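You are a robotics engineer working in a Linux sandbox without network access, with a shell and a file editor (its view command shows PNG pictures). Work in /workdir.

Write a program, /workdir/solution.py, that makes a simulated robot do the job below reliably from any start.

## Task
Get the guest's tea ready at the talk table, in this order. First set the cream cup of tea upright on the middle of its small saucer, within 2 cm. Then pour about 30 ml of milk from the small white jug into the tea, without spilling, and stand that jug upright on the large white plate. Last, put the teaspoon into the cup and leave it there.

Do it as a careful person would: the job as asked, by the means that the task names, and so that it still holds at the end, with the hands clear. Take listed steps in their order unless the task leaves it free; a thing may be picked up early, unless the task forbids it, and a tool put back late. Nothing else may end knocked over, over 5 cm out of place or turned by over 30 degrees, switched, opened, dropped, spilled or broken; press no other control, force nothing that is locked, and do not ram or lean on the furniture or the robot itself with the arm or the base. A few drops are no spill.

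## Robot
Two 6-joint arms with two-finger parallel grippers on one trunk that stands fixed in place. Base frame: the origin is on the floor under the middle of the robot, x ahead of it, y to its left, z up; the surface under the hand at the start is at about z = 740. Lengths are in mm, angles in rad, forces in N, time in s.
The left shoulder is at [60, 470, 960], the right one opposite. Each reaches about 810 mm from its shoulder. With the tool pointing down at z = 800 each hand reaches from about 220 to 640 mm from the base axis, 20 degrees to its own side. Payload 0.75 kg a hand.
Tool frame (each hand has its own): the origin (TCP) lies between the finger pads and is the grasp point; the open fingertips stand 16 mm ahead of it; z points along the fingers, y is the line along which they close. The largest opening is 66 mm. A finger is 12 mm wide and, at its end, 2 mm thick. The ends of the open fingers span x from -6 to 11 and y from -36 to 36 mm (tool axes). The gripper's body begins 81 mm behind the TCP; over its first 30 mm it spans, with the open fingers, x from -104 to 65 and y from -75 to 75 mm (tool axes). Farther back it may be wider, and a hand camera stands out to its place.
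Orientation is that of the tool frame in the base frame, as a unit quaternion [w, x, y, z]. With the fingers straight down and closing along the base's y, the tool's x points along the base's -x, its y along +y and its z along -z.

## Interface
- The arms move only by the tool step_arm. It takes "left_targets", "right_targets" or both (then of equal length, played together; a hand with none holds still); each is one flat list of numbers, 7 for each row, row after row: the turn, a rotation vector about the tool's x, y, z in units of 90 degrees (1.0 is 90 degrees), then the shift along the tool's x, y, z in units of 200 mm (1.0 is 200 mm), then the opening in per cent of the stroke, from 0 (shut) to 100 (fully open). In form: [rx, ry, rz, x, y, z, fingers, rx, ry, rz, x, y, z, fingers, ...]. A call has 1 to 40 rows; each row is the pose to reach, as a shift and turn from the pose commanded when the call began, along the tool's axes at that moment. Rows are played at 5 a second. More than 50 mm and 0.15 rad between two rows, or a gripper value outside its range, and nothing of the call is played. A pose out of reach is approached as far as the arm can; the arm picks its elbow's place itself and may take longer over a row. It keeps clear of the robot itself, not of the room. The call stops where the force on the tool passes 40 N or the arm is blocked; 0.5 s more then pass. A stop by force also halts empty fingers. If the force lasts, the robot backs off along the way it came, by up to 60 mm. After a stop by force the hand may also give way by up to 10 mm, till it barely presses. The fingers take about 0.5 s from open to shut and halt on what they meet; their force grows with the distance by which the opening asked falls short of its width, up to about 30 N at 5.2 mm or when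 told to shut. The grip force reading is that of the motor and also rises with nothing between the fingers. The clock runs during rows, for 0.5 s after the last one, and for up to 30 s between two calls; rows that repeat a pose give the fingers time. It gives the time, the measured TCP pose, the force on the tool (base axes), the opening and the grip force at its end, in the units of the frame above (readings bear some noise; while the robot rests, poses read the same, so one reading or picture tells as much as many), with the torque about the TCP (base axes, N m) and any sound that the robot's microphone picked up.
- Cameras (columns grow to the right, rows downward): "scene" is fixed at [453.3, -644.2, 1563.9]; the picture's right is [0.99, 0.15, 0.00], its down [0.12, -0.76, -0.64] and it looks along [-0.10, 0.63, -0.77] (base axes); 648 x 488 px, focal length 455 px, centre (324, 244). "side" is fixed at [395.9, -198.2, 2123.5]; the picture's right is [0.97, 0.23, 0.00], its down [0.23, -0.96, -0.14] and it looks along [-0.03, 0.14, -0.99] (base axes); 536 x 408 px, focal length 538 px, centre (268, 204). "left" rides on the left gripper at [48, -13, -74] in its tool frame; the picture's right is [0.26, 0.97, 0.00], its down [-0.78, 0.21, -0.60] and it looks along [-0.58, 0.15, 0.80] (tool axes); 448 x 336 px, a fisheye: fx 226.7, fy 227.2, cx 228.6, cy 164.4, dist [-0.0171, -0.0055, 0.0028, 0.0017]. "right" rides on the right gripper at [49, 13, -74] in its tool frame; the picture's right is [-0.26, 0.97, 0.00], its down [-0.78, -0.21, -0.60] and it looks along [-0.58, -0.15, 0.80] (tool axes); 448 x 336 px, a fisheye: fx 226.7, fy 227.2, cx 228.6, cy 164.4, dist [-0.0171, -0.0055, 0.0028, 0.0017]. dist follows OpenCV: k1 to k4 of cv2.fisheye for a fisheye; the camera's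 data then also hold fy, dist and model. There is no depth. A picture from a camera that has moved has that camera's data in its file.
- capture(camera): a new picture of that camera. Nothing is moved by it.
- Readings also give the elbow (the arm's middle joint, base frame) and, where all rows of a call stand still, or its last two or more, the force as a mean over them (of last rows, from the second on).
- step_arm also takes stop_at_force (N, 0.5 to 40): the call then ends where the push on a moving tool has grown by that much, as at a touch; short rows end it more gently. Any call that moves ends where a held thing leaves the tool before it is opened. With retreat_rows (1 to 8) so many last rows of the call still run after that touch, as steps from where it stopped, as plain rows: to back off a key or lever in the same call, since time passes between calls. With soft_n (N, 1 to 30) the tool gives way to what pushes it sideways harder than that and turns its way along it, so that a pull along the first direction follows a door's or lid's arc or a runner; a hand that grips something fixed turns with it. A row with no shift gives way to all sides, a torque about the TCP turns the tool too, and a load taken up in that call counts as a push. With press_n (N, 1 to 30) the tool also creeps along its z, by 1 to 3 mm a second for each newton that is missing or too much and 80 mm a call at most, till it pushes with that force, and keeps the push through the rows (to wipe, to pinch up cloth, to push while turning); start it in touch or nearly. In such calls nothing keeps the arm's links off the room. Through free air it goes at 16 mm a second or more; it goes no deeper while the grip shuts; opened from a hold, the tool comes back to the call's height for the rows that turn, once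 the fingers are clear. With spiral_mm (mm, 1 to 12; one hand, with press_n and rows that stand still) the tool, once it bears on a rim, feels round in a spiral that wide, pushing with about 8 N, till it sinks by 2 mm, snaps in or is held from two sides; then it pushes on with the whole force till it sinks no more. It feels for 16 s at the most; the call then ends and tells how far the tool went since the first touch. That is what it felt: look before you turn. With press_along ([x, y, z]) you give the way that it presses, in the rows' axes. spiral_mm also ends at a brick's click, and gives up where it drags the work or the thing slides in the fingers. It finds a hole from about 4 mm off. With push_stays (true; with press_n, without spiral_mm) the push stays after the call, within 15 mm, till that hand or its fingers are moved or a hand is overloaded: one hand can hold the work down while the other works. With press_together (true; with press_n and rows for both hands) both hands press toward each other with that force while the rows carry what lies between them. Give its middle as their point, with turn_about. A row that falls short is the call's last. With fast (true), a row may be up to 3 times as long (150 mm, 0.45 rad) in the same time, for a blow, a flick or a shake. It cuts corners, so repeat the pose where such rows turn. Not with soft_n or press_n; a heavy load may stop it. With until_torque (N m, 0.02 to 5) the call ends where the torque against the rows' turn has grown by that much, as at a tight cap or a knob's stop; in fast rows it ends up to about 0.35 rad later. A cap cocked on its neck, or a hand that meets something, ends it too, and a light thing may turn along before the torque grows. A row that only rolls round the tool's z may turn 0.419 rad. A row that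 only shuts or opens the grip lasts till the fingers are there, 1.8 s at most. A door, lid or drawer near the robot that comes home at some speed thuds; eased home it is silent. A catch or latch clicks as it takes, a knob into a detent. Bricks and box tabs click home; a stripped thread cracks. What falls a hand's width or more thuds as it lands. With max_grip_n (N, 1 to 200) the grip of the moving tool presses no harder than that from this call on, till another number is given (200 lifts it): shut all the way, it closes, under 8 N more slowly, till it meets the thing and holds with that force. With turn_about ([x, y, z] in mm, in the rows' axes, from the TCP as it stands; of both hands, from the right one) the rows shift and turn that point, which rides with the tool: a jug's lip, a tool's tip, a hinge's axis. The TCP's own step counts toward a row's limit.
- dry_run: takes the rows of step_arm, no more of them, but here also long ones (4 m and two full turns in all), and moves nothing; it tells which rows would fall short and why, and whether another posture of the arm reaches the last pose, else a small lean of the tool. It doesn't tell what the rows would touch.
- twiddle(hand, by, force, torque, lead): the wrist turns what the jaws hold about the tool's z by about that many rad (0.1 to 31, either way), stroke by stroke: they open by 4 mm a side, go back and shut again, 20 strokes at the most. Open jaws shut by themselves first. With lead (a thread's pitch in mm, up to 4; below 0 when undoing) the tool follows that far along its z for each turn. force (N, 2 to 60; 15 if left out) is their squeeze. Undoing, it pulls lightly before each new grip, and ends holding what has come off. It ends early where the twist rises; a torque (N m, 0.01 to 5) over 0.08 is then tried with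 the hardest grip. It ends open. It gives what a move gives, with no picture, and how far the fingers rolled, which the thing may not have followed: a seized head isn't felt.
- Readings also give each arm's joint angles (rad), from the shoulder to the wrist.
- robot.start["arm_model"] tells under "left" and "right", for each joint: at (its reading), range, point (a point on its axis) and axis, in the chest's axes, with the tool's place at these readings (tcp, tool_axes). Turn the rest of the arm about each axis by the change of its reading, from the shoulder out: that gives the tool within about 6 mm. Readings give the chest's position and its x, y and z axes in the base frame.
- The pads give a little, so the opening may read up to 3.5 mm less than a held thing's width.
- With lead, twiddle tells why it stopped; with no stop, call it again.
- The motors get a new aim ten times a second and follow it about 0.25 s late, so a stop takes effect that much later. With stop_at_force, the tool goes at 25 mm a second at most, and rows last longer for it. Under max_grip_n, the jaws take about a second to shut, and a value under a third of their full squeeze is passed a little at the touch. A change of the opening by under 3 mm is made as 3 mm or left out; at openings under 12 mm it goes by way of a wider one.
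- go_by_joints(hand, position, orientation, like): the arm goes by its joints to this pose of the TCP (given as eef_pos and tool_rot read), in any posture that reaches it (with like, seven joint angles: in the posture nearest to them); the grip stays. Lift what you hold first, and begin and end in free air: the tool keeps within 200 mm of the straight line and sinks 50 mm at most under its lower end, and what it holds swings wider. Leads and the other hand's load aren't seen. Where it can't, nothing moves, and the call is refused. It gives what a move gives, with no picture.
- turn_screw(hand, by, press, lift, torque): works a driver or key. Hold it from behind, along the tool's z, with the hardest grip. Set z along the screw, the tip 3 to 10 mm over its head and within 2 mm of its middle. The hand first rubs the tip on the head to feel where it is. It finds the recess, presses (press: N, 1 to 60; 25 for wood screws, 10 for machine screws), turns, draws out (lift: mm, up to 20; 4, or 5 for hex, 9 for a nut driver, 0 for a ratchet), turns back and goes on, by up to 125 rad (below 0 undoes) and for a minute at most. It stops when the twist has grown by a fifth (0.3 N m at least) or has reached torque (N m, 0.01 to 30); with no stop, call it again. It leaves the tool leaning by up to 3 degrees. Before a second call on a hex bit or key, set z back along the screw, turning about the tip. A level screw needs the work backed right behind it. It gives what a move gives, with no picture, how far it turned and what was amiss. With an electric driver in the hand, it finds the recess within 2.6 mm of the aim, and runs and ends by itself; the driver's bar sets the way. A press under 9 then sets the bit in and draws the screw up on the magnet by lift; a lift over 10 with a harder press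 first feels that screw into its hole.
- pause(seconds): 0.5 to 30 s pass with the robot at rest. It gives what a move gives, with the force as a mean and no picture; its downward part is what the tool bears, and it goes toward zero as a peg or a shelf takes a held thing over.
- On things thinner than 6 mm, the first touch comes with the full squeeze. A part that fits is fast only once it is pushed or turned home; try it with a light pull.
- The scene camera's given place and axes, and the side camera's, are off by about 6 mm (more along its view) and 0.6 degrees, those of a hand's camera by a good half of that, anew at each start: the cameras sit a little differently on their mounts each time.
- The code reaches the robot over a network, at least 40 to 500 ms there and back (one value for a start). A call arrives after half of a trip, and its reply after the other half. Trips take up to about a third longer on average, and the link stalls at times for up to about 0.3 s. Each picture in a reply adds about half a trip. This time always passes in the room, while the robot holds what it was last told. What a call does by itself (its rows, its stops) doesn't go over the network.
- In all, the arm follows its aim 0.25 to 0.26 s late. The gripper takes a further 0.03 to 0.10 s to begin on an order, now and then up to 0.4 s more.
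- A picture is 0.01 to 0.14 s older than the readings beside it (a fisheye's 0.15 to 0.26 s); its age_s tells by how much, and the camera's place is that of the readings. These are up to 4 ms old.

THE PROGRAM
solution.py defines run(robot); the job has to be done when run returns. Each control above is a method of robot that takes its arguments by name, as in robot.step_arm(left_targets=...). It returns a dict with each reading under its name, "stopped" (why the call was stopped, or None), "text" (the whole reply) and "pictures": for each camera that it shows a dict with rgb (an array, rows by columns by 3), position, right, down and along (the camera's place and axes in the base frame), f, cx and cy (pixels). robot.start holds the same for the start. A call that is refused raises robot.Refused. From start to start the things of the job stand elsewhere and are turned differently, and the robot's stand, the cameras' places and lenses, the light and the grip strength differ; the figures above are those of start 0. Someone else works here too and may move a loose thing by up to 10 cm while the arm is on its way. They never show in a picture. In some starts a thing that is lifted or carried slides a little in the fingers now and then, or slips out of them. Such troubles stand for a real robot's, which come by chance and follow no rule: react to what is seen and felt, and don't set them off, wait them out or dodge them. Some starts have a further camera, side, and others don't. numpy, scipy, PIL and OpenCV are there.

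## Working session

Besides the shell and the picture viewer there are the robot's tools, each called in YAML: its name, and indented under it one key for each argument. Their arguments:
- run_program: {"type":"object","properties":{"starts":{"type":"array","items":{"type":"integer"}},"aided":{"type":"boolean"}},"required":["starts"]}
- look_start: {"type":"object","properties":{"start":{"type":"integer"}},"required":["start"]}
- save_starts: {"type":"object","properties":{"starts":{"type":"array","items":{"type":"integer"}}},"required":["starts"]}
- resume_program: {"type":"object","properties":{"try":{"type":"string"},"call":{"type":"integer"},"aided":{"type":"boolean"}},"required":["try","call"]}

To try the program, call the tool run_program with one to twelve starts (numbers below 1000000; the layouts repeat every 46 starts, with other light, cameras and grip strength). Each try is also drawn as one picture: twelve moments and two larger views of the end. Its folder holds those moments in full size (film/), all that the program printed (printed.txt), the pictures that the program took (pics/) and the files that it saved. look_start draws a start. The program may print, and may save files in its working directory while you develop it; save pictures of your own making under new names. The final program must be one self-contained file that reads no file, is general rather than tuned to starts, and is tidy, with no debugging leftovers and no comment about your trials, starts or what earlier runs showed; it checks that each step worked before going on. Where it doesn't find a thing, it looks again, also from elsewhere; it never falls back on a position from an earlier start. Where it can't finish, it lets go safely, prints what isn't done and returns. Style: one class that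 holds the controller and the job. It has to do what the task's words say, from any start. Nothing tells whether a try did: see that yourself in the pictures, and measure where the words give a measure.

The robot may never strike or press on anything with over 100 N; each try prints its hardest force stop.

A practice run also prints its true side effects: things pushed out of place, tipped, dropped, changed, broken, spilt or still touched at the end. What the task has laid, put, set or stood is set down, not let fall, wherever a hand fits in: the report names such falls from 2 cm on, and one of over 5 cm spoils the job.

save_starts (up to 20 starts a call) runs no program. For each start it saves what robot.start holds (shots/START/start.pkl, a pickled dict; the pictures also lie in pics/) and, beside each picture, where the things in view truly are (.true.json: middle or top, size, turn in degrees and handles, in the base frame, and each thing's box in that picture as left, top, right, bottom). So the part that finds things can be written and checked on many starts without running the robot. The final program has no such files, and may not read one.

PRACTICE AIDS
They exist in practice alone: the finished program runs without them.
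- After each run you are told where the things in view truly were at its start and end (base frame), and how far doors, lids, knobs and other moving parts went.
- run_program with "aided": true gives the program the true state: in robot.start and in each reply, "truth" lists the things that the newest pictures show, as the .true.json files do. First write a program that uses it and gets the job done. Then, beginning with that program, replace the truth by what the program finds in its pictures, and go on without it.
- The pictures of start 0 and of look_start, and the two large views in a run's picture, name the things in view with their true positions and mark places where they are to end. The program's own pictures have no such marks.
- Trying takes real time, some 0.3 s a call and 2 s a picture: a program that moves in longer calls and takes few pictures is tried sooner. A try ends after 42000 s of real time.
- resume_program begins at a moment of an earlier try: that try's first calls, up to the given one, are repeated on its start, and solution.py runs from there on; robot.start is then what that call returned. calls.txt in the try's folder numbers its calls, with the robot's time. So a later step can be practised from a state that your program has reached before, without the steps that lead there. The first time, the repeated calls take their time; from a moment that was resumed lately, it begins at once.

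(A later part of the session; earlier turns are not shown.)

run_program:
  starts: [2,13,5,7,11,15]
  aided: true

```text
start 2: the program ran to its end; ended at 631 s after 304 calls; force stops 0; side effects: none; picture: runs/030_start2/film.png
truly, at the start (base frame, mm): tea cup middle [538.0, 163.0, 777.0], turned -90.0 degrees; saucer middle [442.0, 17.0, 751.0], turned -8.0 degrees; milk jug middle [573.0, -169.0, 790.0], turned 154.0 degrees; side plate middle [381.0, -258.0, 750.0], turned 0.0 degrees; teaspoon middle [286.0, -3.0, 747.0], turned -75.0 degrees; dove colour leaf middle [486.0, 338.0, 742.0], turned to 0.0 degrees (shut 0.0, open 360.0); mist colour leaf middle [500.0, 328.0, 742.0], turned to 0.0 degrees (shut 0.0, open 360.0); paper colour leaf middle [474.0, 351.0, 743.0], turned to 0.0 degrees (shut 0.0, open 360.0); salt colour leaf middle [516.0, 323.0, 742.0], turned to 0.0 degrees (shut 0.0, open 360.0); cool whites fan deck cover middle [467.0, 368.0, 743.0], turned to 0.0 degrees (shut 0.0, open 360.0); mixed whites fan deck cover middle [357.0, 415.0, 747.0], turned to 0.0 degrees (shut 0.0, open 360.0); salt colour leaf middle [357.0, 414.0, 747.0], turned to 0.0 degrees (shut 0.0, open 360.0); snow colour leaf middle [357.0, 414.0, 746.0], turned to 0.0 degrees (shut 0.0, open 360.0); chalk colour leaf middle [357.0, 414.0, 744.0], turned to 0.0 degrees (shut 0.0, open 360.0); cool whites fan deck middle [467.0, 368.0, 743.0], turned -165.0 degrees; almond colour leaf middle [357.0, 414.0, 743.0], turned to 0.0 degrees (shut 0.0, open 360.0)
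truly, at the end (base frame, mm): tea cup middle [444.0, 0.0, 782.0], turned -89.0 degrees; saucer middle [442.0, 17.0, 751.0], turned -8.0 degrees; milk jug middle [391.0, -241.0, 796.0], turned 61.0 degrees; side plate middle [381.0, -258.0, 750.0], turned 0.0 degrees; teaspoon middle [472.0, 13.0, 806.0], turned -178.0 degrees; flyer middle [323.0, -563.0, 760.0], its own corners [[272.0, -457.0, 760.0], [269.0, -667.0, 760.0], [374.0, -669.0, 760.0], [377.0, -459.0, 760.0]], 100% lying open; flyer middle [335.0, -566.0, 760.0], its own corners [[280.0, -462.0, 760.0], [285.0, -672.0, 760.0], [390.0, -670.0, 760.0], [385.0, -460.0, 760.0]], 100% lying open; banded flyer bundle middle [317.0, -562.0, 750.0], turned -90.0 degrees; paint pot lid middle [511.0, -681.0, 969.0], turned -96.0 degrees; paint pot lid middle [463.0, -757.0, 969.0], turned -110.0 degrees; linen colour leaf middle [329.0, 543.0, 742.0], turned to -0.0 degrees (shut 0.0, open 360.0); oat milk colour leaf middle [322.0, 526.0, 741.0], turned to -0.0 degrees (shut 0.0, open 360.0); paint pot middle [511.0, -681.0, 937.0], turned -96.0 degrees; butter colour leaf middle [342.0, 558.0, 742.0], turned to -0.0 degrees (shut 0.0, open 360.0); ivory colour leaf middle [320.0, 507.0, 741.0], turned to -0.0 degrees (shut 0.0, open 360.0); paint pot middle [463.0, -757.0, 937.0], turned -110.0 degrees
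truly, parts that move: dove colour leaf turns from 0 (shut) to 360 (open) degrees: 0 at the start, 0 to 0 on the way, 0 at the end; mist colour leaf turns from 0 (shut) to 360 (open) degrees: 0 at the start, 0 to 0 on the way, 0 at the end; paper colour leaf turns from 0 (shut) to 360 (open) degrees: 0 at the start, 0 to 0 on the way, 0 at the end; salt colour leaf turns from 0 (shut) to 360 (open) degrees: 0 at the start, 0 to 0 on the way, 0 at the end; cool whites fan deck cover turns from 0 (shut) to 360 (open) degrees: 0 at the start, 0 to 0 on the way, 0 at the end; mixed whites fan deck cover turns from 0 (shut) to 360 (open) degrees: 0 at the start, 0 to 0 on the way, 0 at the end; salt colour leaf turns from 0 (shut) to 360 (open) degrees: 0 at the start, 0 to 0 on the way, 0 at the end; snow colour leaf turns from 0 (shut) to 360 (open) degrees: 0 at the start, 0 to 0 on the way, -0 at the end
poured 28.5 real 2060s cpu 122s

start 13: the program ran to its end; ended at 1127 s after 538 calls; force stops 0; side effects: none; picture: runs/030_start13/film.png
truly, at the start (base frame, mm): tea cup middle [553.0, 195.0, 777.0], turned -90.0 degrees; saucer middle [552.0, 21.0, 751.0], turned 54.0 degrees; milk jug middle [617.0, -278.0, 790.0], turned -78.0 degrees; side plate middle [416.0, -237.0, 750.0], turned 154.0 degrees; teaspoon middle [353.0, 141.0, 747.0], turned 112.0 degrees; dove colour leaf middle [536.0, 388.0, 742.0], turned to 0.0 degrees (shut 0.0, open 360.0); mist colour leaf middle [550.0, 378.0, 742.0], turned to 0.0 degrees (shut 0.0, open 360.0); paper colour leaf middle [525.0, 401.0, 743.0], turned to 0.0 degrees (shut 0.0, open 360.0); salt colour leaf middle [566.0, 373.0, 742.0], turned to 0.0 degrees (shut 0.0, open 360.0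); cool whites fan deck cover middle [517.0, 418.0, 743.0], turned to 0.0 degrees (shut 0.0, open 360.0); cool whites fan deck middle [517.0, 418.0, 743.0], turned -165.0 degrees; mixed whites fan deck cover middle [407.0, 465.0, 747.0], turned to 0.0 degrees (shut 0.0, open 360.0); salt colour leaf middle [407.0, 464.0, 747.0], turned to 0.0 degrees (shut 0.0, open 360.0); snow colour leaf middle [407.0, 464.0, 746.0], turned to 0.0 degrees (shut 0.0, open 360.0); chalk colour leaf middle [407.0, 464.0, 744.0], turned to 0.0 degrees (shut 0.0, open 360.0); almond colour leaf middle [407.0, 464.0, 743.0], turned to 0.0 degrees (shut 0.0, open 360.0)
truly, at the end (base frame, mm): tea cup middle [542.0, 15.0, 782.0], turned -149.0 degrees; saucer middle [552.0, 21.0, 751.0], turned 54.0 degrees; milk jug middle [428.0, -219.0, 796.0], turned 42.0 degrees; side plate middle [416.0, -237.0, 750.0], turned 154.0 degrees; teaspoon middle [581.0, 13.0, 806.0], turned 167.0 degrees; flyer middle [373.0, -513.0, 760.0], its own corners [[322.0, -407.0, 760.0], [319.0, -617.0, 760.0], [424.0, -619.0, 760.0], [427.0, -409.0, 760.0]], 100% lying open; paint pot lid middle [513.0, -707.0, 969.0], turned -110.0 degrees; flyer middle [385.0, -516.0, 760.0], its own corners [[330.0, -412.0, 760.0], [335.0, -622.0, 760.0], [440.0, -620.0, 760.0], [435.0, -410.0, 760.0]], 100% lying open; banded flyer bundle middle [367.0, -512.0, 750.0], turned -90.0 degrees; ivory colour leaf middle [370.0, 557.0, 741.0], turned to -0.0 degrees (shut 0.0, open 360.0); oat milk colour leaf middle [372.0, 576.0, 741.0], turned to -0.0 degrees (shut 0.0, open 360.0); paint pot middle [513.0, -707.0, 937.0], turned -110.0 degrees; linen colour leaf middle [379.0, 593.0, 742.0], turned to -0.0 degrees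 (shut 0.0, open 360.0); paint pot lid middle [561.0, -631.0, 969.0], turned -96.0 degrees; butter colour leaf middle [392.0, 608.0, 742.0], turned to -0.0 degrees (shut 0.0, open 360.0); paint pot lid middle [490.0, -743.0, 889.0], turned -98.0 degrees
truly, parts that move: dove colour leaf turns from 0 (shut) to 360 (open) degrees: 0 at the start, 0 to 0 on the way, 0 at the end; mist colour leaf turns from 0 (shut) to 360 (open) degrees: 0 at the start, 0 to 0 on the way, 0 at the end; paper colour leaf turns from 0 (shut) to 360 (open) degrees: 0 at the start, 0 to 0 on the way, 0 at the end; salt colour leaf turns from 0 (shut) to 360 (open) degrees: 0 at the start, 0 to 0 on the way, 0 at the end; cool whites fan deck cover turns from 0 (shut) to 360 (open) degrees: 0 at the start, 0 to 0 on the way, 0 at the end; mixed whites fan deck cover turns from 0 (shut) to 360 (open) degrees: 0 at the start, 0 to 0 on the way, 0 at the end; salt colour leaf turns from 0 (shut) to 360 (open) degrees: 0 at the start, 0 to 0 on the way, 0 at the end; snow colour leaf turns from 0 (shut) to 360 (open) degrees: 0 at the start, 0 to 0 on the way, -0 at the end
HITCH 471 the spoon is not where it was seen
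poured 30.0 real 2575s cpu 386s

start 5: the program ran to its end; ended at 786 s after 374 calls; force stops 0; side effects: none; picture: runs/030_start5/film.png
truly, at the start (base frame, mm): tea cup middle [382.0, 139.0, 777.0], turned -90.0 degrees; saucer middle [549.0, -27.0, 751.0], turned 80.0 degrees; milk jug middle [622.0, -188.0, 790.0], turned 109.0 degrees; side plate middle [404.0, -262.0, 750.0], turned -160.0 degrees; teaspoon middle [349.0, -40.0, 747.0], turned -121.0 degrees; mixed whites fan deck cover middle [407.0, 415.0, 747.0], turned to 0.0 degrees (shut 0.0, open 360.0); salt colour leaf middle [407.0, 415.0, 747.0], turned to 0.0 degrees (shut 0.0, open 360.0); snow colour leaf middle [407.0, 415.0, 746.0], turned to 0.0 degrees (shut 0.0, open 360.0); almond colour leaf middle [407.0, 415.0, 743.0], turned to 0.0 degrees (shut 0.0, open 360.0); oat milk colour leaf middle [407.0, 415.0, 742.0], turned to 0.0 degrees (shut 0.0, open 360.0); mixed whites fan deck middle [407.0, 415.0, 745.0], turned -180.0 degrees; paper colour leaf middle [524.0, 351.0, 743.0], turned to 0.0 degrees (shut 0.0, open 360.0); dove colour leaf middle [536.0, 338.0, 742.0], turned to 0.0 degrees (shut 0.0, open 360.0); cool whites fan deck cover middle [517.0, 368.0, 743.0], turned to 0.0 degrees (shut 0.0, open 360.0)
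truly, at the end (base frame, mm): tea cup middle [564.0, -25.0, 782.0], turned 0.0 degrees; saucer middle [549.0, -27.0, 751.0], turned 80.0 degrees; milk jug middle [420.0, -250.0, 796.0], turned 29.0 degrees; side plate middle [404.0, -262.0, 750.0], turned -159.0 degrees; teaspoon middle [581.0, -16.0, 808.0], turned -164.0 degrees; flyer middle [373.0, -563.0, 760.0], its own corners [[322.0, -457.0, 760.0], [319.0, -667.0, 760.0], [424.0, -669.0, 760.0], [427.0, -459.0, 760.0]], 100% lying open; flyer middle [385.0, -566.0, 760.0], its own corners [[330.0, -462.0, 760.0], [335.0, -672.0, 760.0], [440.0, -670.0, 760.0], [435.0, -460.0, 760.0]], 100% lying open; banded flyer bundle middle [367.0, -562.0, 750.0], turned -89.0 degrees; oat milk colour leaf middle [372.0, 526.0, 741.0], turned to -0.0 degrees (shut 0.0, open 360.0); linen colour leaf middle [379.0, 543.0, 742.0], turned to -0.0 degrees (shut 0.0, open 360.0); ivory colour leaf middle [370.0, 507.0, 741.0], turned to -0.0 degrees (shut 0.0, open 360.0); paint pot lid middle [513.0, -757.0, 969.0], turned -110.0 degrees; paint pot lid middle [561.0, -681.0, 969.0], turned -96.0 degrees; paint pot middle [513.0, -757.0, 937.0], turned -110.0 degrees; paint pot middle [561.0, -681.0, 937.0], turned -96.0 degrees; paint pot lid middle [536.0, -722.0, 889.0], turned -109.0 degrees
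truly, parts that move: mixed whites fan deck cover turns from 0 (shut) to 360 (open) degrees: 0 at the start, 0 to 0 on the way, 0 at the end; salt colour leaf turns from 0 (shut) to 360 (open) degrees: 0 at the start, 0 to 0 on the way, 0 at the end; snow colour leaf turns from 0 (shut) to 360 (open) degrees: 0 at the start, 0 to 0 on the way, 0 at the end; almond colour leaf turns from 0 (shut) to 360 (open) degrees: 0 at the start, 0 to 0 on the way, 0 at the end; oat milk colour leaf turns from 0 (shut) to 360 (open) degrees: 0 at the start, 0 to 0 on the way, -0 at the end; paper colour leaf turns from 0 (shut) to 360 (open) degrees: 0 at the start, 0 to 0 on the way, 0 at the end; dove colour leaf turns from 0 (shut) to 360 (open) degrees: 0 at the start, 0 to 0 on the way, 0 at the end; cool whites fan deck cover turns from 0 (shut) to 360 (open) degrees: 0 at the start, 0 to 0 on the way, 0 at the end
poured 31.6 real 2136s cpu 221s

start 7: the program ran to its end; ended at 984 s after 387 calls; force stops 0; side effects: milk jug is still touched; picture: runs/030_start7/film.png
truly, at the start (base frame, mm): tea cup middle [491.0, 135.0, 777.0], turned -90.0 degrees; saucer middle [611.0, -60.0, 751.0], turned 114.0 degrees; milk jug middle [602.0, -242.0, 790.0], turned 172.0 degrees; side plate middle [387.0, -261.0, 750.0], turned 103.0 degrees; teaspoon middle [336.0, -24.0, 747.0], turned -86.0 degrees; dove colour leaf middle [536.0, 338.0, 742.0], turned to 0.0 degrees (shut 0.0, open 360.0); mist colour leaf middle [550.0, 328.0, 742.0], turned to 0.0 degrees (shut 0.0, open 360.0); paper colour leaf middle [524.0, 351.0, 743.0], turned to 0.0 degrees (shut 0.0, open 360.0); salt colour leaf middle [407.0, 414.0, 747.0], turned to 0.0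 degrees (shut 0.0, open 360.0); mixed whites fan deck cover middle [407.0, 415.0, 747.0], turned to 0.0 degrees (shut 0.0, open 360.0); snow colour leaf middle [407.0, 414.0, 746.0], turned to 0.0 degrees (shut 0.0, open 360.0); chalk colour leaf middle [407.0, 414.0, 744.0], turned to 0.0 degrees (shut 0.0, open 360.0); salt colour leaf middle [566.0, 323.0, 742.0], turned to 0.0 degrees (shut 0.0, open 360.0); almond colour leaf middle [407.0, 414.0, 743.0], turned to 0.0 degrees (shut 0.0, open 360.0); cool whites fan deck cover middle [517.0, 368.0, 743.0], turned to 0.0 degrees (shut 0.0, open 360.0); oat milk colour leaf middle [407.0, 414.0, 742.0], turned to 0.0 degrees (shut 0.0, open 360.0)
truly, at the end (base frame, mm): tea cup middle [608.0, -70.0, 782.0], turned -105.0 degrees; saucer middle [612.0, -61.0, 751.0], turned 114.0 degrees; milk jug middle [572.0, 32.0, 855.0], turned 106.0 degrees; side plate middle [387.0, -261.0, 750.0], turned 103.0 degrees; teaspoon middle [336.0, -24.0, 747.0], turned -86.0 degrees; tall glass middle [746.0, -136.0, 815.0], turned -90.0 degrees; salt colour leaf middle [566.0, 323.0, 742.0], turned to 0.0 degrees (shut 0.0, open 360.0); cloud colour leaf middle [584.0, 322.0, 741.0], turned to 0.0 degrees (shut 0.0, open 360.0); mist colour leaf middle [550.0, 328.0, 742.0], turned to 0.0 degrees (shut 0.0, open 360.0); frost colour leaf middle [600.0, 326.0, 741.0], turned to -0.0 degrees (shut 0.0, open 360.0); dove colour leaf middle [536.0, 338.0, 742.0], turned to 0.0 degrees (shut 0.0, open 360.0); snow colour leaf middle [615.0, 335.0, 741.0], turned to -0.0 degrees (shut 0.0, open 360.0); paper colour leaf middle [524.0, 351.0, 743.0], turned to 0.0 degrees (shut 0.0, open 360.0); cool whites fan deck cover middle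 [517.0, 368.0, 743.0], turned to 0.0 degrees (shut 0.0, open 360.0); salt colour leaf middle [407.0, 414.0, 747.0], turned to 0.0 degrees (shut 0.0, open 360.0); mixed whites fan deck cover middle [407.0, 415.0, 747.0], turned to 0.0 degrees (shut 0.0, open 360.0)
truly, parts that move: dove colour leaf turns from 0 (shut) to 360 (open) degrees: 0 at the start, 0 to 0 on the way, 0 at the end; mist colour leaf turns from 0 (shut) to 360 (open) degrees: 0 at the start, 0 to 0 on the way, 0 at the end; paper colour leaf turns from 0 (shut) to 360 (open) degrees: 0 at the start, 0 to 0 on the way, 0 at the end; salt colour leaf turns from 0 (shut) to 360 (open) degrees: 0 at the start, 0 to 0 on the way, 0 at the end; mixed whites fan deck cover turns from 0 (shut) to 360 (open) degrees: 0 at the start, 0 to 0 on the way, 0 at the end; snow colour leaf turns from 0 (shut) to 360 (open) degrees: 0 at the start, 0 to 0 on the way, -0 at the end; chalk colour leaf turns from 0 (shut) to 360 (open) degrees: 0 at the start, 0 to 0 on the way, 0 at the end; salt colour leaf turns from 0 (shut) to 360 (open) degrees: 0 at the start, 0 to 0 on the way, 0 at the end
HITCH 388 the left arm has no free way
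HITCH 388 the left arm has no free way
Not done, as the left arm has no free way: pour 30 ml of milk into the tea; stand the jug on the plate; put the spoon into the cup; leave all in its place.
poured 0.0 real 2021s cpu 410s

start 11: the program ran to its end; ended at 960 s after 388 calls; force stops 2, the hardest at 40 N; side effects: none; picture: runs/030_start11/film.png
truly, at the start (base frame, mm): tea cup middle [419.0, 164.0, 777.0], turned -90.0 degrees; saucer middle [436.0, 5.0, 751.0], turned -26.0 degrees; milk jug middle [587.0, -13.0, 790.0], turned 81.0 degrees; side plate middle [377.0, -253.0, 750.0], turned -176.0 degrees; teaspoon middle [288.0, -30.0, 747.0], turned -93.0 degrees; tall glass middle [696.0, -86.0, 815.0], turned -90.0 degrees; dove colour leaf middle [486.0, 388.0, 742.0], turned to 0.0 degrees (shut 0.0, open 360.0); mist colour leaf middle [500.0, 378.0, 742.0], turned to 0.0 degrees (shut 0.0, open 360.0); paper colour leaf middle [474.0, 401.0, 743.0], turned to 0.0 degrees (shut 0.0, open 360.0); salt colour leaf middle [516.0, 373.0, 742.0], turned to 0.0 degrees (shut 0.0, open 360.0); cool whites fan deck cover middle [467.0, 418.0, 743.0], turned to 0.0 degrees (shut 0.0, open 360.0); mixed whites fan deck cover middle [357.0, 465.0, 747.0], turned to 0.0 degrees (shut 0.0, open 360.0); cool whites fan deck middle [467.0, 418.0, 743.0], turned -165.0 degrees
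truly, at the end (base frame, mm): tea cup middle [447.0, -7.0, 782.0], turned -44.0 degrees; saucer middle [436.0, 5.0, 751.0], turned -26.0 degrees; milk jug middle [391.0, -239.0, 796.0], turned 43.0 degrees; side plate middle [377.0, -253.0, 750.0], turned -176.0 degrees; teaspoon middle [455.0, -4.0, 801.0], turned 158.0 degrees; paint pot lid middle [463.0, -707.0, 969.0], turned -110.0 degrees; paint pot lid middle [511.0, -631.0, 969.0], turned -96.0 degrees; paint pot middle [463.0, -707.0, 937.0], turned -110.0 degrees; flyer middle [323.0, -513.0, 760.0], its own corners [[272.0, -407.0, 760.0], [269.0, -617.0, 760.0], [374.0, -619.0, 760.0], [377.0, -409.0, 760.0]], 100% lying open; flyer middle [335.0, -516.0, 760.0], its own corners [[280.0, -412.0, 760.0], [285.0, -622.0, 760.0], [390.0, -620.0, 760.0], [385.0, -410.0, 760.0]], 100% lying open; paint pot middle [511.0, -631.0, 937.0], turned -96.0 degrees; banded flyer bundle middle [317.0, -512.0, 750.0], turned -89.0 degrees; paint pot lid middle [486.0, -672.0, 889.0], turned -109.0 degrees; ivory colour leaf middle [320.0, 557.0, 741.0], turned to -0.0 degrees (shut 0.0, open 360.0); oat milk colour leaf middle [322.0, 576.0, 741.0], turned to -0.0 degrees (shut 0.0, open 360.0); paint pot lid middle [440.0, -743.0, 889.0], turned -98.0 degrees
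truly, parts that move: dove colour leaf turns from 0 (shut) to 360 (open) degrees: 0 at the start, 0 to 0 on the way, 0 at the end; mist colour leaf turns from 0 (shut) to 360 (open) degrees: 0 at the start, 0 to 0 on the way, 0 at the end; paper colour leaf turns from 0 (shut) to 360 (open) degrees: 0 at the start, 0 to 0 on the way, 0 at the end; salt colour leaf turns from 0 (shut) to 360 (open) degrees: 0 at the start, 0 to 0 on the way, 0 at the end; cool whites fan deck cover turns from 0 (shut) to 360 (open) degrees: 0 at the start, 0 to 0 on the way, 0 at the end; mixed whites fan deck cover turns from 0 (shut) to 360 (open) degrees: 0 at the start, 0 to 0 on the way, 0 at the end; ivory colour leaf turns from 0 (shut) to 360 (open) degrees: -0 at the start, -0 to -0 on the way, -0 at the end; oat milk colour leaf turns from 0 (shut) to 360 (open) degrees: -0 at the start, -0 to -0 on the way, -0 at the end
HITCH 107 the right arm stopped: stopped in row 3 (right hand): the force on the tool passed its limit at 40 N (the readings are from after the stop); the commanded pose is now the measured one
poured 27.2 real 2612s cpu 402s

start 15: the program ran to its end; ended at 2187 s after 848 calls; force stops 0; side effects: none; picture: runs/030_start15/film.png
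truly, at the start (base frame, mm): tea cup middle [515.0, 186.0, 777.0], turned -90.0 degrees; saucer middle [583.0, 26.0, 751.0], turned 80.0 degrees; milk jug middle [643.0, -157.0, 790.0], turned 88.0 degrees; side plate middle [419.0, -250.0, 750.0], turned 108.0 degrees; teaspoon middle [395.0, 95.0, 747.0], turned -51.0 degrees; mixed whites fan deck cover middle [407.0, 465.0, 747.0], turned to 0.0 degrees (shut 0.0, open 360.0); salt colour leaf middle [407.0, 464.0, 747.0], turned to 0.0 degrees (shut 0.0, open 360.0); snow colour leaf middle [407.0, 464.0, 746.0], turned to 0.0 degrees (shut 0.0, open 360.0); chalk colour leaf middle [407.0, 464.0, 744.0], turned to 0.0 degrees (shut 0.0, open 360.0); almond colour leaf middle [407.0, 464.0, 743.0], turned to 0.0 degrees (shut 0.0, open 360.0); oat milk colour leaf middle [407.0, 464.0, 742.0], turned to 0.0 degrees (shut 0.0, open 360.0); mixed whites fan deck middle [407.0, 465.0, 745.0], turned 180.0 degrees; paper colour leaf middle [525.0, 401.0, 743.0], turned to 0.0 degrees (shut 0.0, open 360.0); dove colour leaf middle [536.0, 388.0, 742.0], turned to 0.0 degrees (shut 0.0, open 360.0); cool whites fan deck cover middle [517.0, 418.0, 743.0], turned to 0.0 degrees (shut 0.0, open 360.0); mist colour leaf middle [550.0, 378.0, 742.0], turned to 0.0 degrees (shut 0.0, open 360.0)
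truly, at the end (base frame, mm): tea cup middle [594.0, 14.0, 782.0], turned -51.0 degrees; saucer middle [583.0, 26.0, 751.0], turned 81.0 degrees; milk jug middle [424.0, -261.0, 796.0], turned -74.0 degrees; side plate middle [419.0, -250.0, 750.0], turned 108.0 degrees; teaspoon middle [603.0, 18.0, 802.0], turned 175.0 degrees; flyer middle [373.0, -513.0, 760.0], its own corners [[322.0, -407.0, 760.0], [319.0, -617.0, 760.0], [424.0, -619.0, 760.0], [427.0, -409.0, 760.0]], 100% lying open; paint pot lid middle [513.0, -707.0, 969.0], turned -110.0 degrees; flyer middle [385.0, -516.0, 760.0], its own corners [[330.0, -412.0, 760.0], [335.0, -622.0, 760.0], [440.0, -620.0, 760.0], [435.0, -410.0, 760.0]], 100% lying open; banded flyer bundle middle [367.0, -512.0, 750.0], turned -90.0 degrees; ivory colour leaf middle [370.0, 557.0, 741.0], turned to -0.0 degrees (shut 0.0, open 360.0); paint pot middle [513.0, -707.0, 937.0], turned -110.0 degrees; oat milk colour leaf middle [372.0, 576.0, 741.0], turned to -0.0 degrees (shut 0.0, open 360.0); linen colour leaf middle [379.0, 593.0, 742.0], turned to -0.0 degrees (shut 0.0, open 360.0); paint pot lid middle [561.0, -631.0, 969.0], turned -96.0 degrees; butter colour leaf middle [392.0, 608.0, 742.0], turned to -0.0 degrees (shut 0.0, open 360.0); paint pot lid middle [490.0, -743.0, 889.0], turned -98.0 degrees
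truly, parts that move: mixed whites fan deck cover turns from 0 (shut) to 360 (open) degrees: 0 at the start, 0 to 0 on the way, 0 at the end; salt colour leaf turns from 0 (shut) to 360 (open) degrees: 0 at the start, 0 to 0 on the way, 0 at the end; snow colour leaf turns from 0 (shut) to 360 (open) degrees: 0 at the start, 0 to 0 on the way, 0 at the end; chalk colour leaf turns from 0 (shut) to 360 (open) degrees: 0 at the start, 0 to 0 on the way, 0 at the end; almond colour leaf turns from 0 (shut) to 360 (open) degrees: 0 at the start, 0 to 0 on the way, -0 at the end; oat milk colour leaf turns from 0 (shut) to 360 (open) degrees: 0 at the start, 0 to 0 on the way, -0 at the end; paper colour leaf turns from 0 (shut) to 360 (open) degrees: 0 at the start, 0 to 0 on the way, 0 at the end; dove colour leaf turns from 0 (shut) to 360 (open) degrees: 0 at the start, 0 to 0 on the way, 0 at the end
poured 27.9 real 4958s cpu 1076s
```

```bash
cd /workdir; for s in 7 13 11 15; do echo "== $s"; grep -E "PICK|CARRY|HITCH|STOP|RELAY|FORGET|VANTAGE|TEA|SOUND|REACH" runs/030_start$s/trace.txt | cut -c1-120; done
```

```text
== 7
4 RELAY cup
4 PICK cup left sector104 az20 pitch70 xz-0.3 risk39
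27 RELAY cup
27 CARRY cup [420. 100. 760.] risk39
50 RELAY cup
50 PICK cup right sector-110 az170 pitch45 xz-0.7 risk39
75 RELAY cup
75 CARRY cup [611.5 -60.5 771.1] risk64
95 RELAY cup
95 PICK cup right sector-110 az170 pitch45 xz-0.7 risk39
124 RELAY cup
124 CARRY cup [611.7 -60.1 771.1] risk56
152 RELAY jug
152 PICK jug right sector116 az-165 pitch60 xz-0.5 risk99
180 RELAY jug
180 CARRY jug [420. -60. 760.] risk96
212 RELAY jug
212 PICK jug right sector28 az-50 pitch55 xz-0.6 risk97
242 RELAY jug
242 CARRY jug [420. -60. 760.] risk107
316 RELAY jug
316 PICK jug right sector28 az-50 pitch55 xz-0.6 risk96
339 RELAY jug
339 CARRY jug [490.7   0.4 766.9] risk139
374 TEA 44.04 ml0.0 tilt33.5 far253 el22 t952.8
387 HITCH the left arm has no free way
387 HITCH the left arm has no free way
== 13
6 PICK cup left sector-139 az140 pitch50 xz-0.6 risk2
34 CARRY cup [553.8  22.7 770.9] risk13
79 VANTAGE ('left', array([553.5,  21.3, 739.9]), 0.7853981633974483) True
85 RELAY jug
85 PICK jug right sector-29 az50 pitch60 xz-0.5 risk23
116 RELAY jug
116 CARRY jug [380. -60. 760.] risk18
157 PICK jug left sector28 az-50 pitch55 xz-0.6 risk18
182 RELAY jug
182 CARRY jug [579.9 149.4 767.9] risk35
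190 RELAY jug
190 CARRY jug [380.  20. 760.] risk17
230 PICK jug left sector28 az-50 pitch55 xz-0.6 risk18
254 RELAY jug
254 CARRY jug [579.8 149.  767.8] risk35
297 TEA 43.99 ml0.0 tilt32.1 far205 el38 t680.7
308 TEA 44.04 ml0.2 tilt44.0 far202 el37 t704.7
317 TEA 45.48 ml7.0 tilt46.2 far201 el37 t722.1
326 TEA 48.22 ml19.9 tilt46.5 far200 el36 t740.0
335 TEA 50.38 ml30.0 tilt50.8 far199 el36 t757.5
350 RELAY jug
350 CARRY jug [380.  20. 760.] risk0
399 PICK jug right sector92 az10 pitch70 xz-0.3 risk0
431 CARRY jug [ 414.  -240.2  774.8] risk0
462 PICK spoon left sector180 az-0 pitch80 xz0.2 risk0
470 HITCH the spoon is not where it was seen
476 PICK spoon left sector180 az180 pitch90 xz-0.0 risk0
502 CARRY spoon [572.   14.2 895. ] risk0
== 11
4 PICK cup left sector104 az20 pitch70 xz-0.3 risk0
31 CARRY cup [432.4   1.  771.1] risk0
71 RELAY jug
71 PICK jug right sector67 az-10 pitch50 xz-0.6 risk66
104 RELAY jug
104 CARRY jug [ 540. -140.  760.] risk92
106 STOP stopped in row 3 (right hand): the force on the tool passed its limit at 40 N (the readings are from after the 
106 HITCH the right arm stopped: stopped in row 3 (right hand): the force on the tool passed its limit at 40 N (the read
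113 STOP stopped in row 6 (right hand): the force on the tool passed its limit at 40 N (the readings are from after the 
133 RELAY jug
133 PICK jug right sector67 az-10 pitch50 xz-0.6 risk58
159 RELAY jug
159 CARRY jug [ 540. -140.  760.] risk71
183 PICK jug right sector52 az-30 pitch70 xz-0.3 risk3
212 CARRY jug [314.4 -32.1 767.8] risk3
237 TEA 44.09 ml0.0 tilt33.9 far247 el30 t630.8
247 TEA 44.50 ml1.9 tilt40.7 far246 el30 t657.6
256 TEA 46.54 ml11.5 tilt46.0 far245 el30 t679.7
265 TEA 49.29 ml24.5 tilt48.8 far244 el29 t700.2
274 TEA 49.87 ml27.2 tilt49.1 far243 el29 t719.6
285 CARRY jug [ 374.8 -256.3  775. ] risk0
324 PICK spoon left sector180 az-0 pitch80 xz0.2 risk0
348 CARRY spoon [444.8  -2.7 899.4] risk0
== 15
4 RELAY cup
4 PICK cup left sector-169 az110 pitch50 xz-0.6 risk55
28 RELAY cup
28 CARRY cup [380. -20. 760.] risk35
50 RELAY cup
50 PICK cup left sector-139 az140 pitch50 xz-0.6 risk61
80 RELAY cup
80 CARRY cup [460. 140. 760.] risk36
116 RELAY cup
116 PICK cup left sector131 az50 pitch50 xz-0.6 risk60
143 RELAY cup
143 CARRY cup [460. 140. 760.] risk35
167 RELAY cup
167 CARRY cup [420. 140. 760.] risk35
189 RELAY cup
189 PICK cup left sector100 az20 pitch45 xz-0.7 risk35
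220 RELAY cup
220 CARRY cup [578.4  20.5 771. ] risk55
278 RELAY jug
278 PICK jug right sector48 az-30 pitch55 xz-0.6 risk58
306 RELAY jug
306 CARRY jug [340. 100. 760.] risk65
346 RELAY jug
346 PICK jug left sector27 az-50 pitch50 xz-0.6 risk56
369 RELAY jug
369 CARRY jug [340. 100. 760.] risk57
457 RELAY jug
457 PICK jug left sector27 az-50 pitch50 xz-0.6 risk57
480 RELAY jug
480 CARRY jug [340. 100. 760.] risk57
506 RELAY jug
506 PICK jug left sector27 az-50 pitch50 xz-0.6 risk57
531 RELAY jug
531 CARRY jug [608.7 154.2 767.4] risk86
584 TEA 43.81 ml0.0 tilt33.8 far203 el36 t1599.0
595 TEA 43.79 ml-0.1 tilt41.4 far200 el35 t1626.6
604 TEA 44.87 ml5.0 tilt45.5 far199 el35 t1648.2
613 TEA 47.44 ml17.1 tilt48.7 far199 el35 t1669.0
622 TEA 49.74 ml27.9 tilt51.0 far198 el34 t1689.2
639 RELAY jug
639 CARRY jug [340. 100. 760.] risk5
687 PICK jug right sector-93 az-15 pitch55 xz-0.6 risk0
712 CARRY jug [ 417.6 -250.6  775.3] risk0
776 PICK spoon left sector180 az0 pitch80 xz-0.2 risk0
799 CARRY spoon [593.4  18.8 899.2] risk0
```

```bash
cd /workdir; tail -28 runs/030_start7/trace.txt | cut -c1-170
```

```text
312 right set_down cup68 sau35 jug55 pla80 | jug [423.2 -40.5 789.8] y74 t0.6 | d[-0.8  0.5 -0.2] y75 t0 w65.5
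316 scene confirm cup78 sau45 jug75 pla87 spo57 gla77 | jug [423.5 -40.6 789.6] y75 t0.6 | d[-0.5  0.4 -0.4] y75 t0 
316 RELAY jug
316 PICK jug right sector28 az-50 pitch55 xz-0.6 risk96
320 right confirm cup66 sau33 jug59 pla77 | jug [423.5 -40.5 789.7] y75 t0.6 | d[-0.5  0.5 -0.3] y75 t0 w65.5
327 right confirm cup50 sau6 jug54 pla78 | jug [423.5 -40.6 789.6] y75 t0.5 | d[-0.5  0.4 -0.4] y75 t0 w29.5
330 right pick jug43 pla74 | jug [423.6 -40.6 789.6] y75 t0.5 | d[-0.4  0.4 -0.4] y75 t0 w29.5
335 right check_hold jug51 pla79 | jug [422.8 -39.8 807.3] y74 t1.0 | d[-0.2 -0.8 -0.7] y74 t1 w5.8
337 scene check_hold cup79 sau46 jug70 pla87 spo52 gla77 | jug [422.8 -39.8 807.3] y74 t0.9 | d[-0.2 -0.8 -0.7] y74 t1 
339 side check_hold cup67 sau18 jug64 pla83 gla76 | jug [422.8 -39.7 807.4] y74 t0.9 | d[-0.2 -0.7 -0.6] y74 t1 
339 RELAY jug
339 CARRY jug [490.7   0.4 766.9] risk139
343 right check_hold cup54 sau25 jug54 gla62 | jug [442.3 -20.5 805. ] y85 t0.4 | d[-0.7 -0.5 -2. ] y84 t0 w5.7
345 scene check_hold cup78 sau46 jug64 pla88 spo49 gla77 | jug [442.9 -20.2 805.7] y85 t0.5 | d[-0.1 -0.2 -1.3] y84 t0 
347 side check_hold cup67 sau19 jug64 pla81 gla76 | jug [442.9 -20.2 805.8] y85 t0.5 | d[-0.1 -0.2 -1.2] y84 t0 
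351 right check_hold cup60 sau44 jug50 gla43 | jug [463.8  -4.  811.9] y94 t0.4 | d[-0.2 -1.  -1.1] y94 t0 w5.7
353 scene check_hold cup80 sau47 jug73 pla87 spo45 gla77 | jug [463.7  -4.1 812. ] y94 t0.3 | d[-0.3 -1.1 -1. ] y94 t0 
355 side check_hold cup67 sau19 jug58 pla78 gla75 | jug [463.6  -4.  812.1] y94 t0.3 | d[-0.4 -1.  -0.9] y94 t0 
359 right check_hold cup63 sau50 jug45 gla51 | jug [485.6  17.5 817. ] y105 t0.3 | d[-0.4 -1.5 -1. ] y105 t0 w5.7
361 scene check_hold cup82 sau48 jug71 pla82 spo47 gla77 | jug [485.6  17.5 816.8] y105 t0.3 | d[-0.4 -1.5 -1.2] y105 t0 
363 side check_hold cup68 sau19 jug44 pla79 gla76 | jug [486.   18.  817.7] y105 t0.3 | d[-0.  -1.  -0.3] y105 t0 
370 right check_hold cup58 sau38 jug40 gla42 | jug [572.4  27.8 848.3] y105 t34.0 | d[ 0.4 -2.2 -0.7] y104 t34 w5.7
374 left pour_watched cup46 sau56 jug52 pla75 gla42 | jug [572.2  28.8 848.8] y105 t33.5 | d[-0.8 -1.2 -0.2] y104 t34 w66.0
374 TEA 44.04 ml0.0 tilt33.5 far253 el22 t952.8
383 right check_hold cup49 sau41 jug47 gla43 | jug [578.   25.7 858.2] y106 t44.1 | d[-0.  -2.3 -0.8] y107 t45 w5.0
385 left measure cup28 sau15 jug39 pla18 gla52 | jug [578.   26.1 856.6] y106 t43.7 | d[ 1.  -1.9 -1.4] y107 t45 w66.0
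387 HITCH the left arm has no free way
387 HITCH the left arm has no free way
```

```bash
cd /workdir/dev; export OMP_NUM_THREADS=1; cat show.py; python3 show.py 030_start7 "[374,385]" 2 2
```

```text
import sys,pickle,glob,numpy as np,cv2
sys.path.insert(0,'/workdir/dev')
from vis import sheet
# show.py RUN "idx expr" scale cols [raw]
L=pickle.load(open(glob.glob('/workdir/runs/'+sys.argv[1]+'*')[0]+'/log.pkl','rb')); P=[i for i,e in enumerate(L) if e['call']=='capture']
tags=lambda *t,cam=None:[i for i in P if L[i].get('tag') in t and cam in(None,L[i]['args']['camera'])]
idx=eval(sys.argv[2]); sc=float(sys.argv[3]); o=[]
for i in idx:
    e=L[i]; pic=list(e['r']['pictures'].values())[0]; k=448*sc/pic['rgb'].shape[1]; im=cv2.resize(pic['rgb'][:,:,::-1],(int(448*sc),int(336*sc)),interpolation=cv2.INTER_CUBIC)
    if len(sys.argv)<6:
        for u in e.get('lines',{}).values():
            for x in (u[::2]+.5)*k-.5: cv2.circle(im,tuple(np.round(x*16).astype(int).tolist()),14,(0,200,0),-1,cv2.LINE_AA,4)
    if 'dist' in pic: im=im[::-1,::-1].copy()
    cv2.putText(im,f"{i} {e['args']['camera']} {e.get('tag','')}",(5,15),0,0.5,(0,0,255),1); o.append(im)
sheet(o,int(sys.argv[4]))
```

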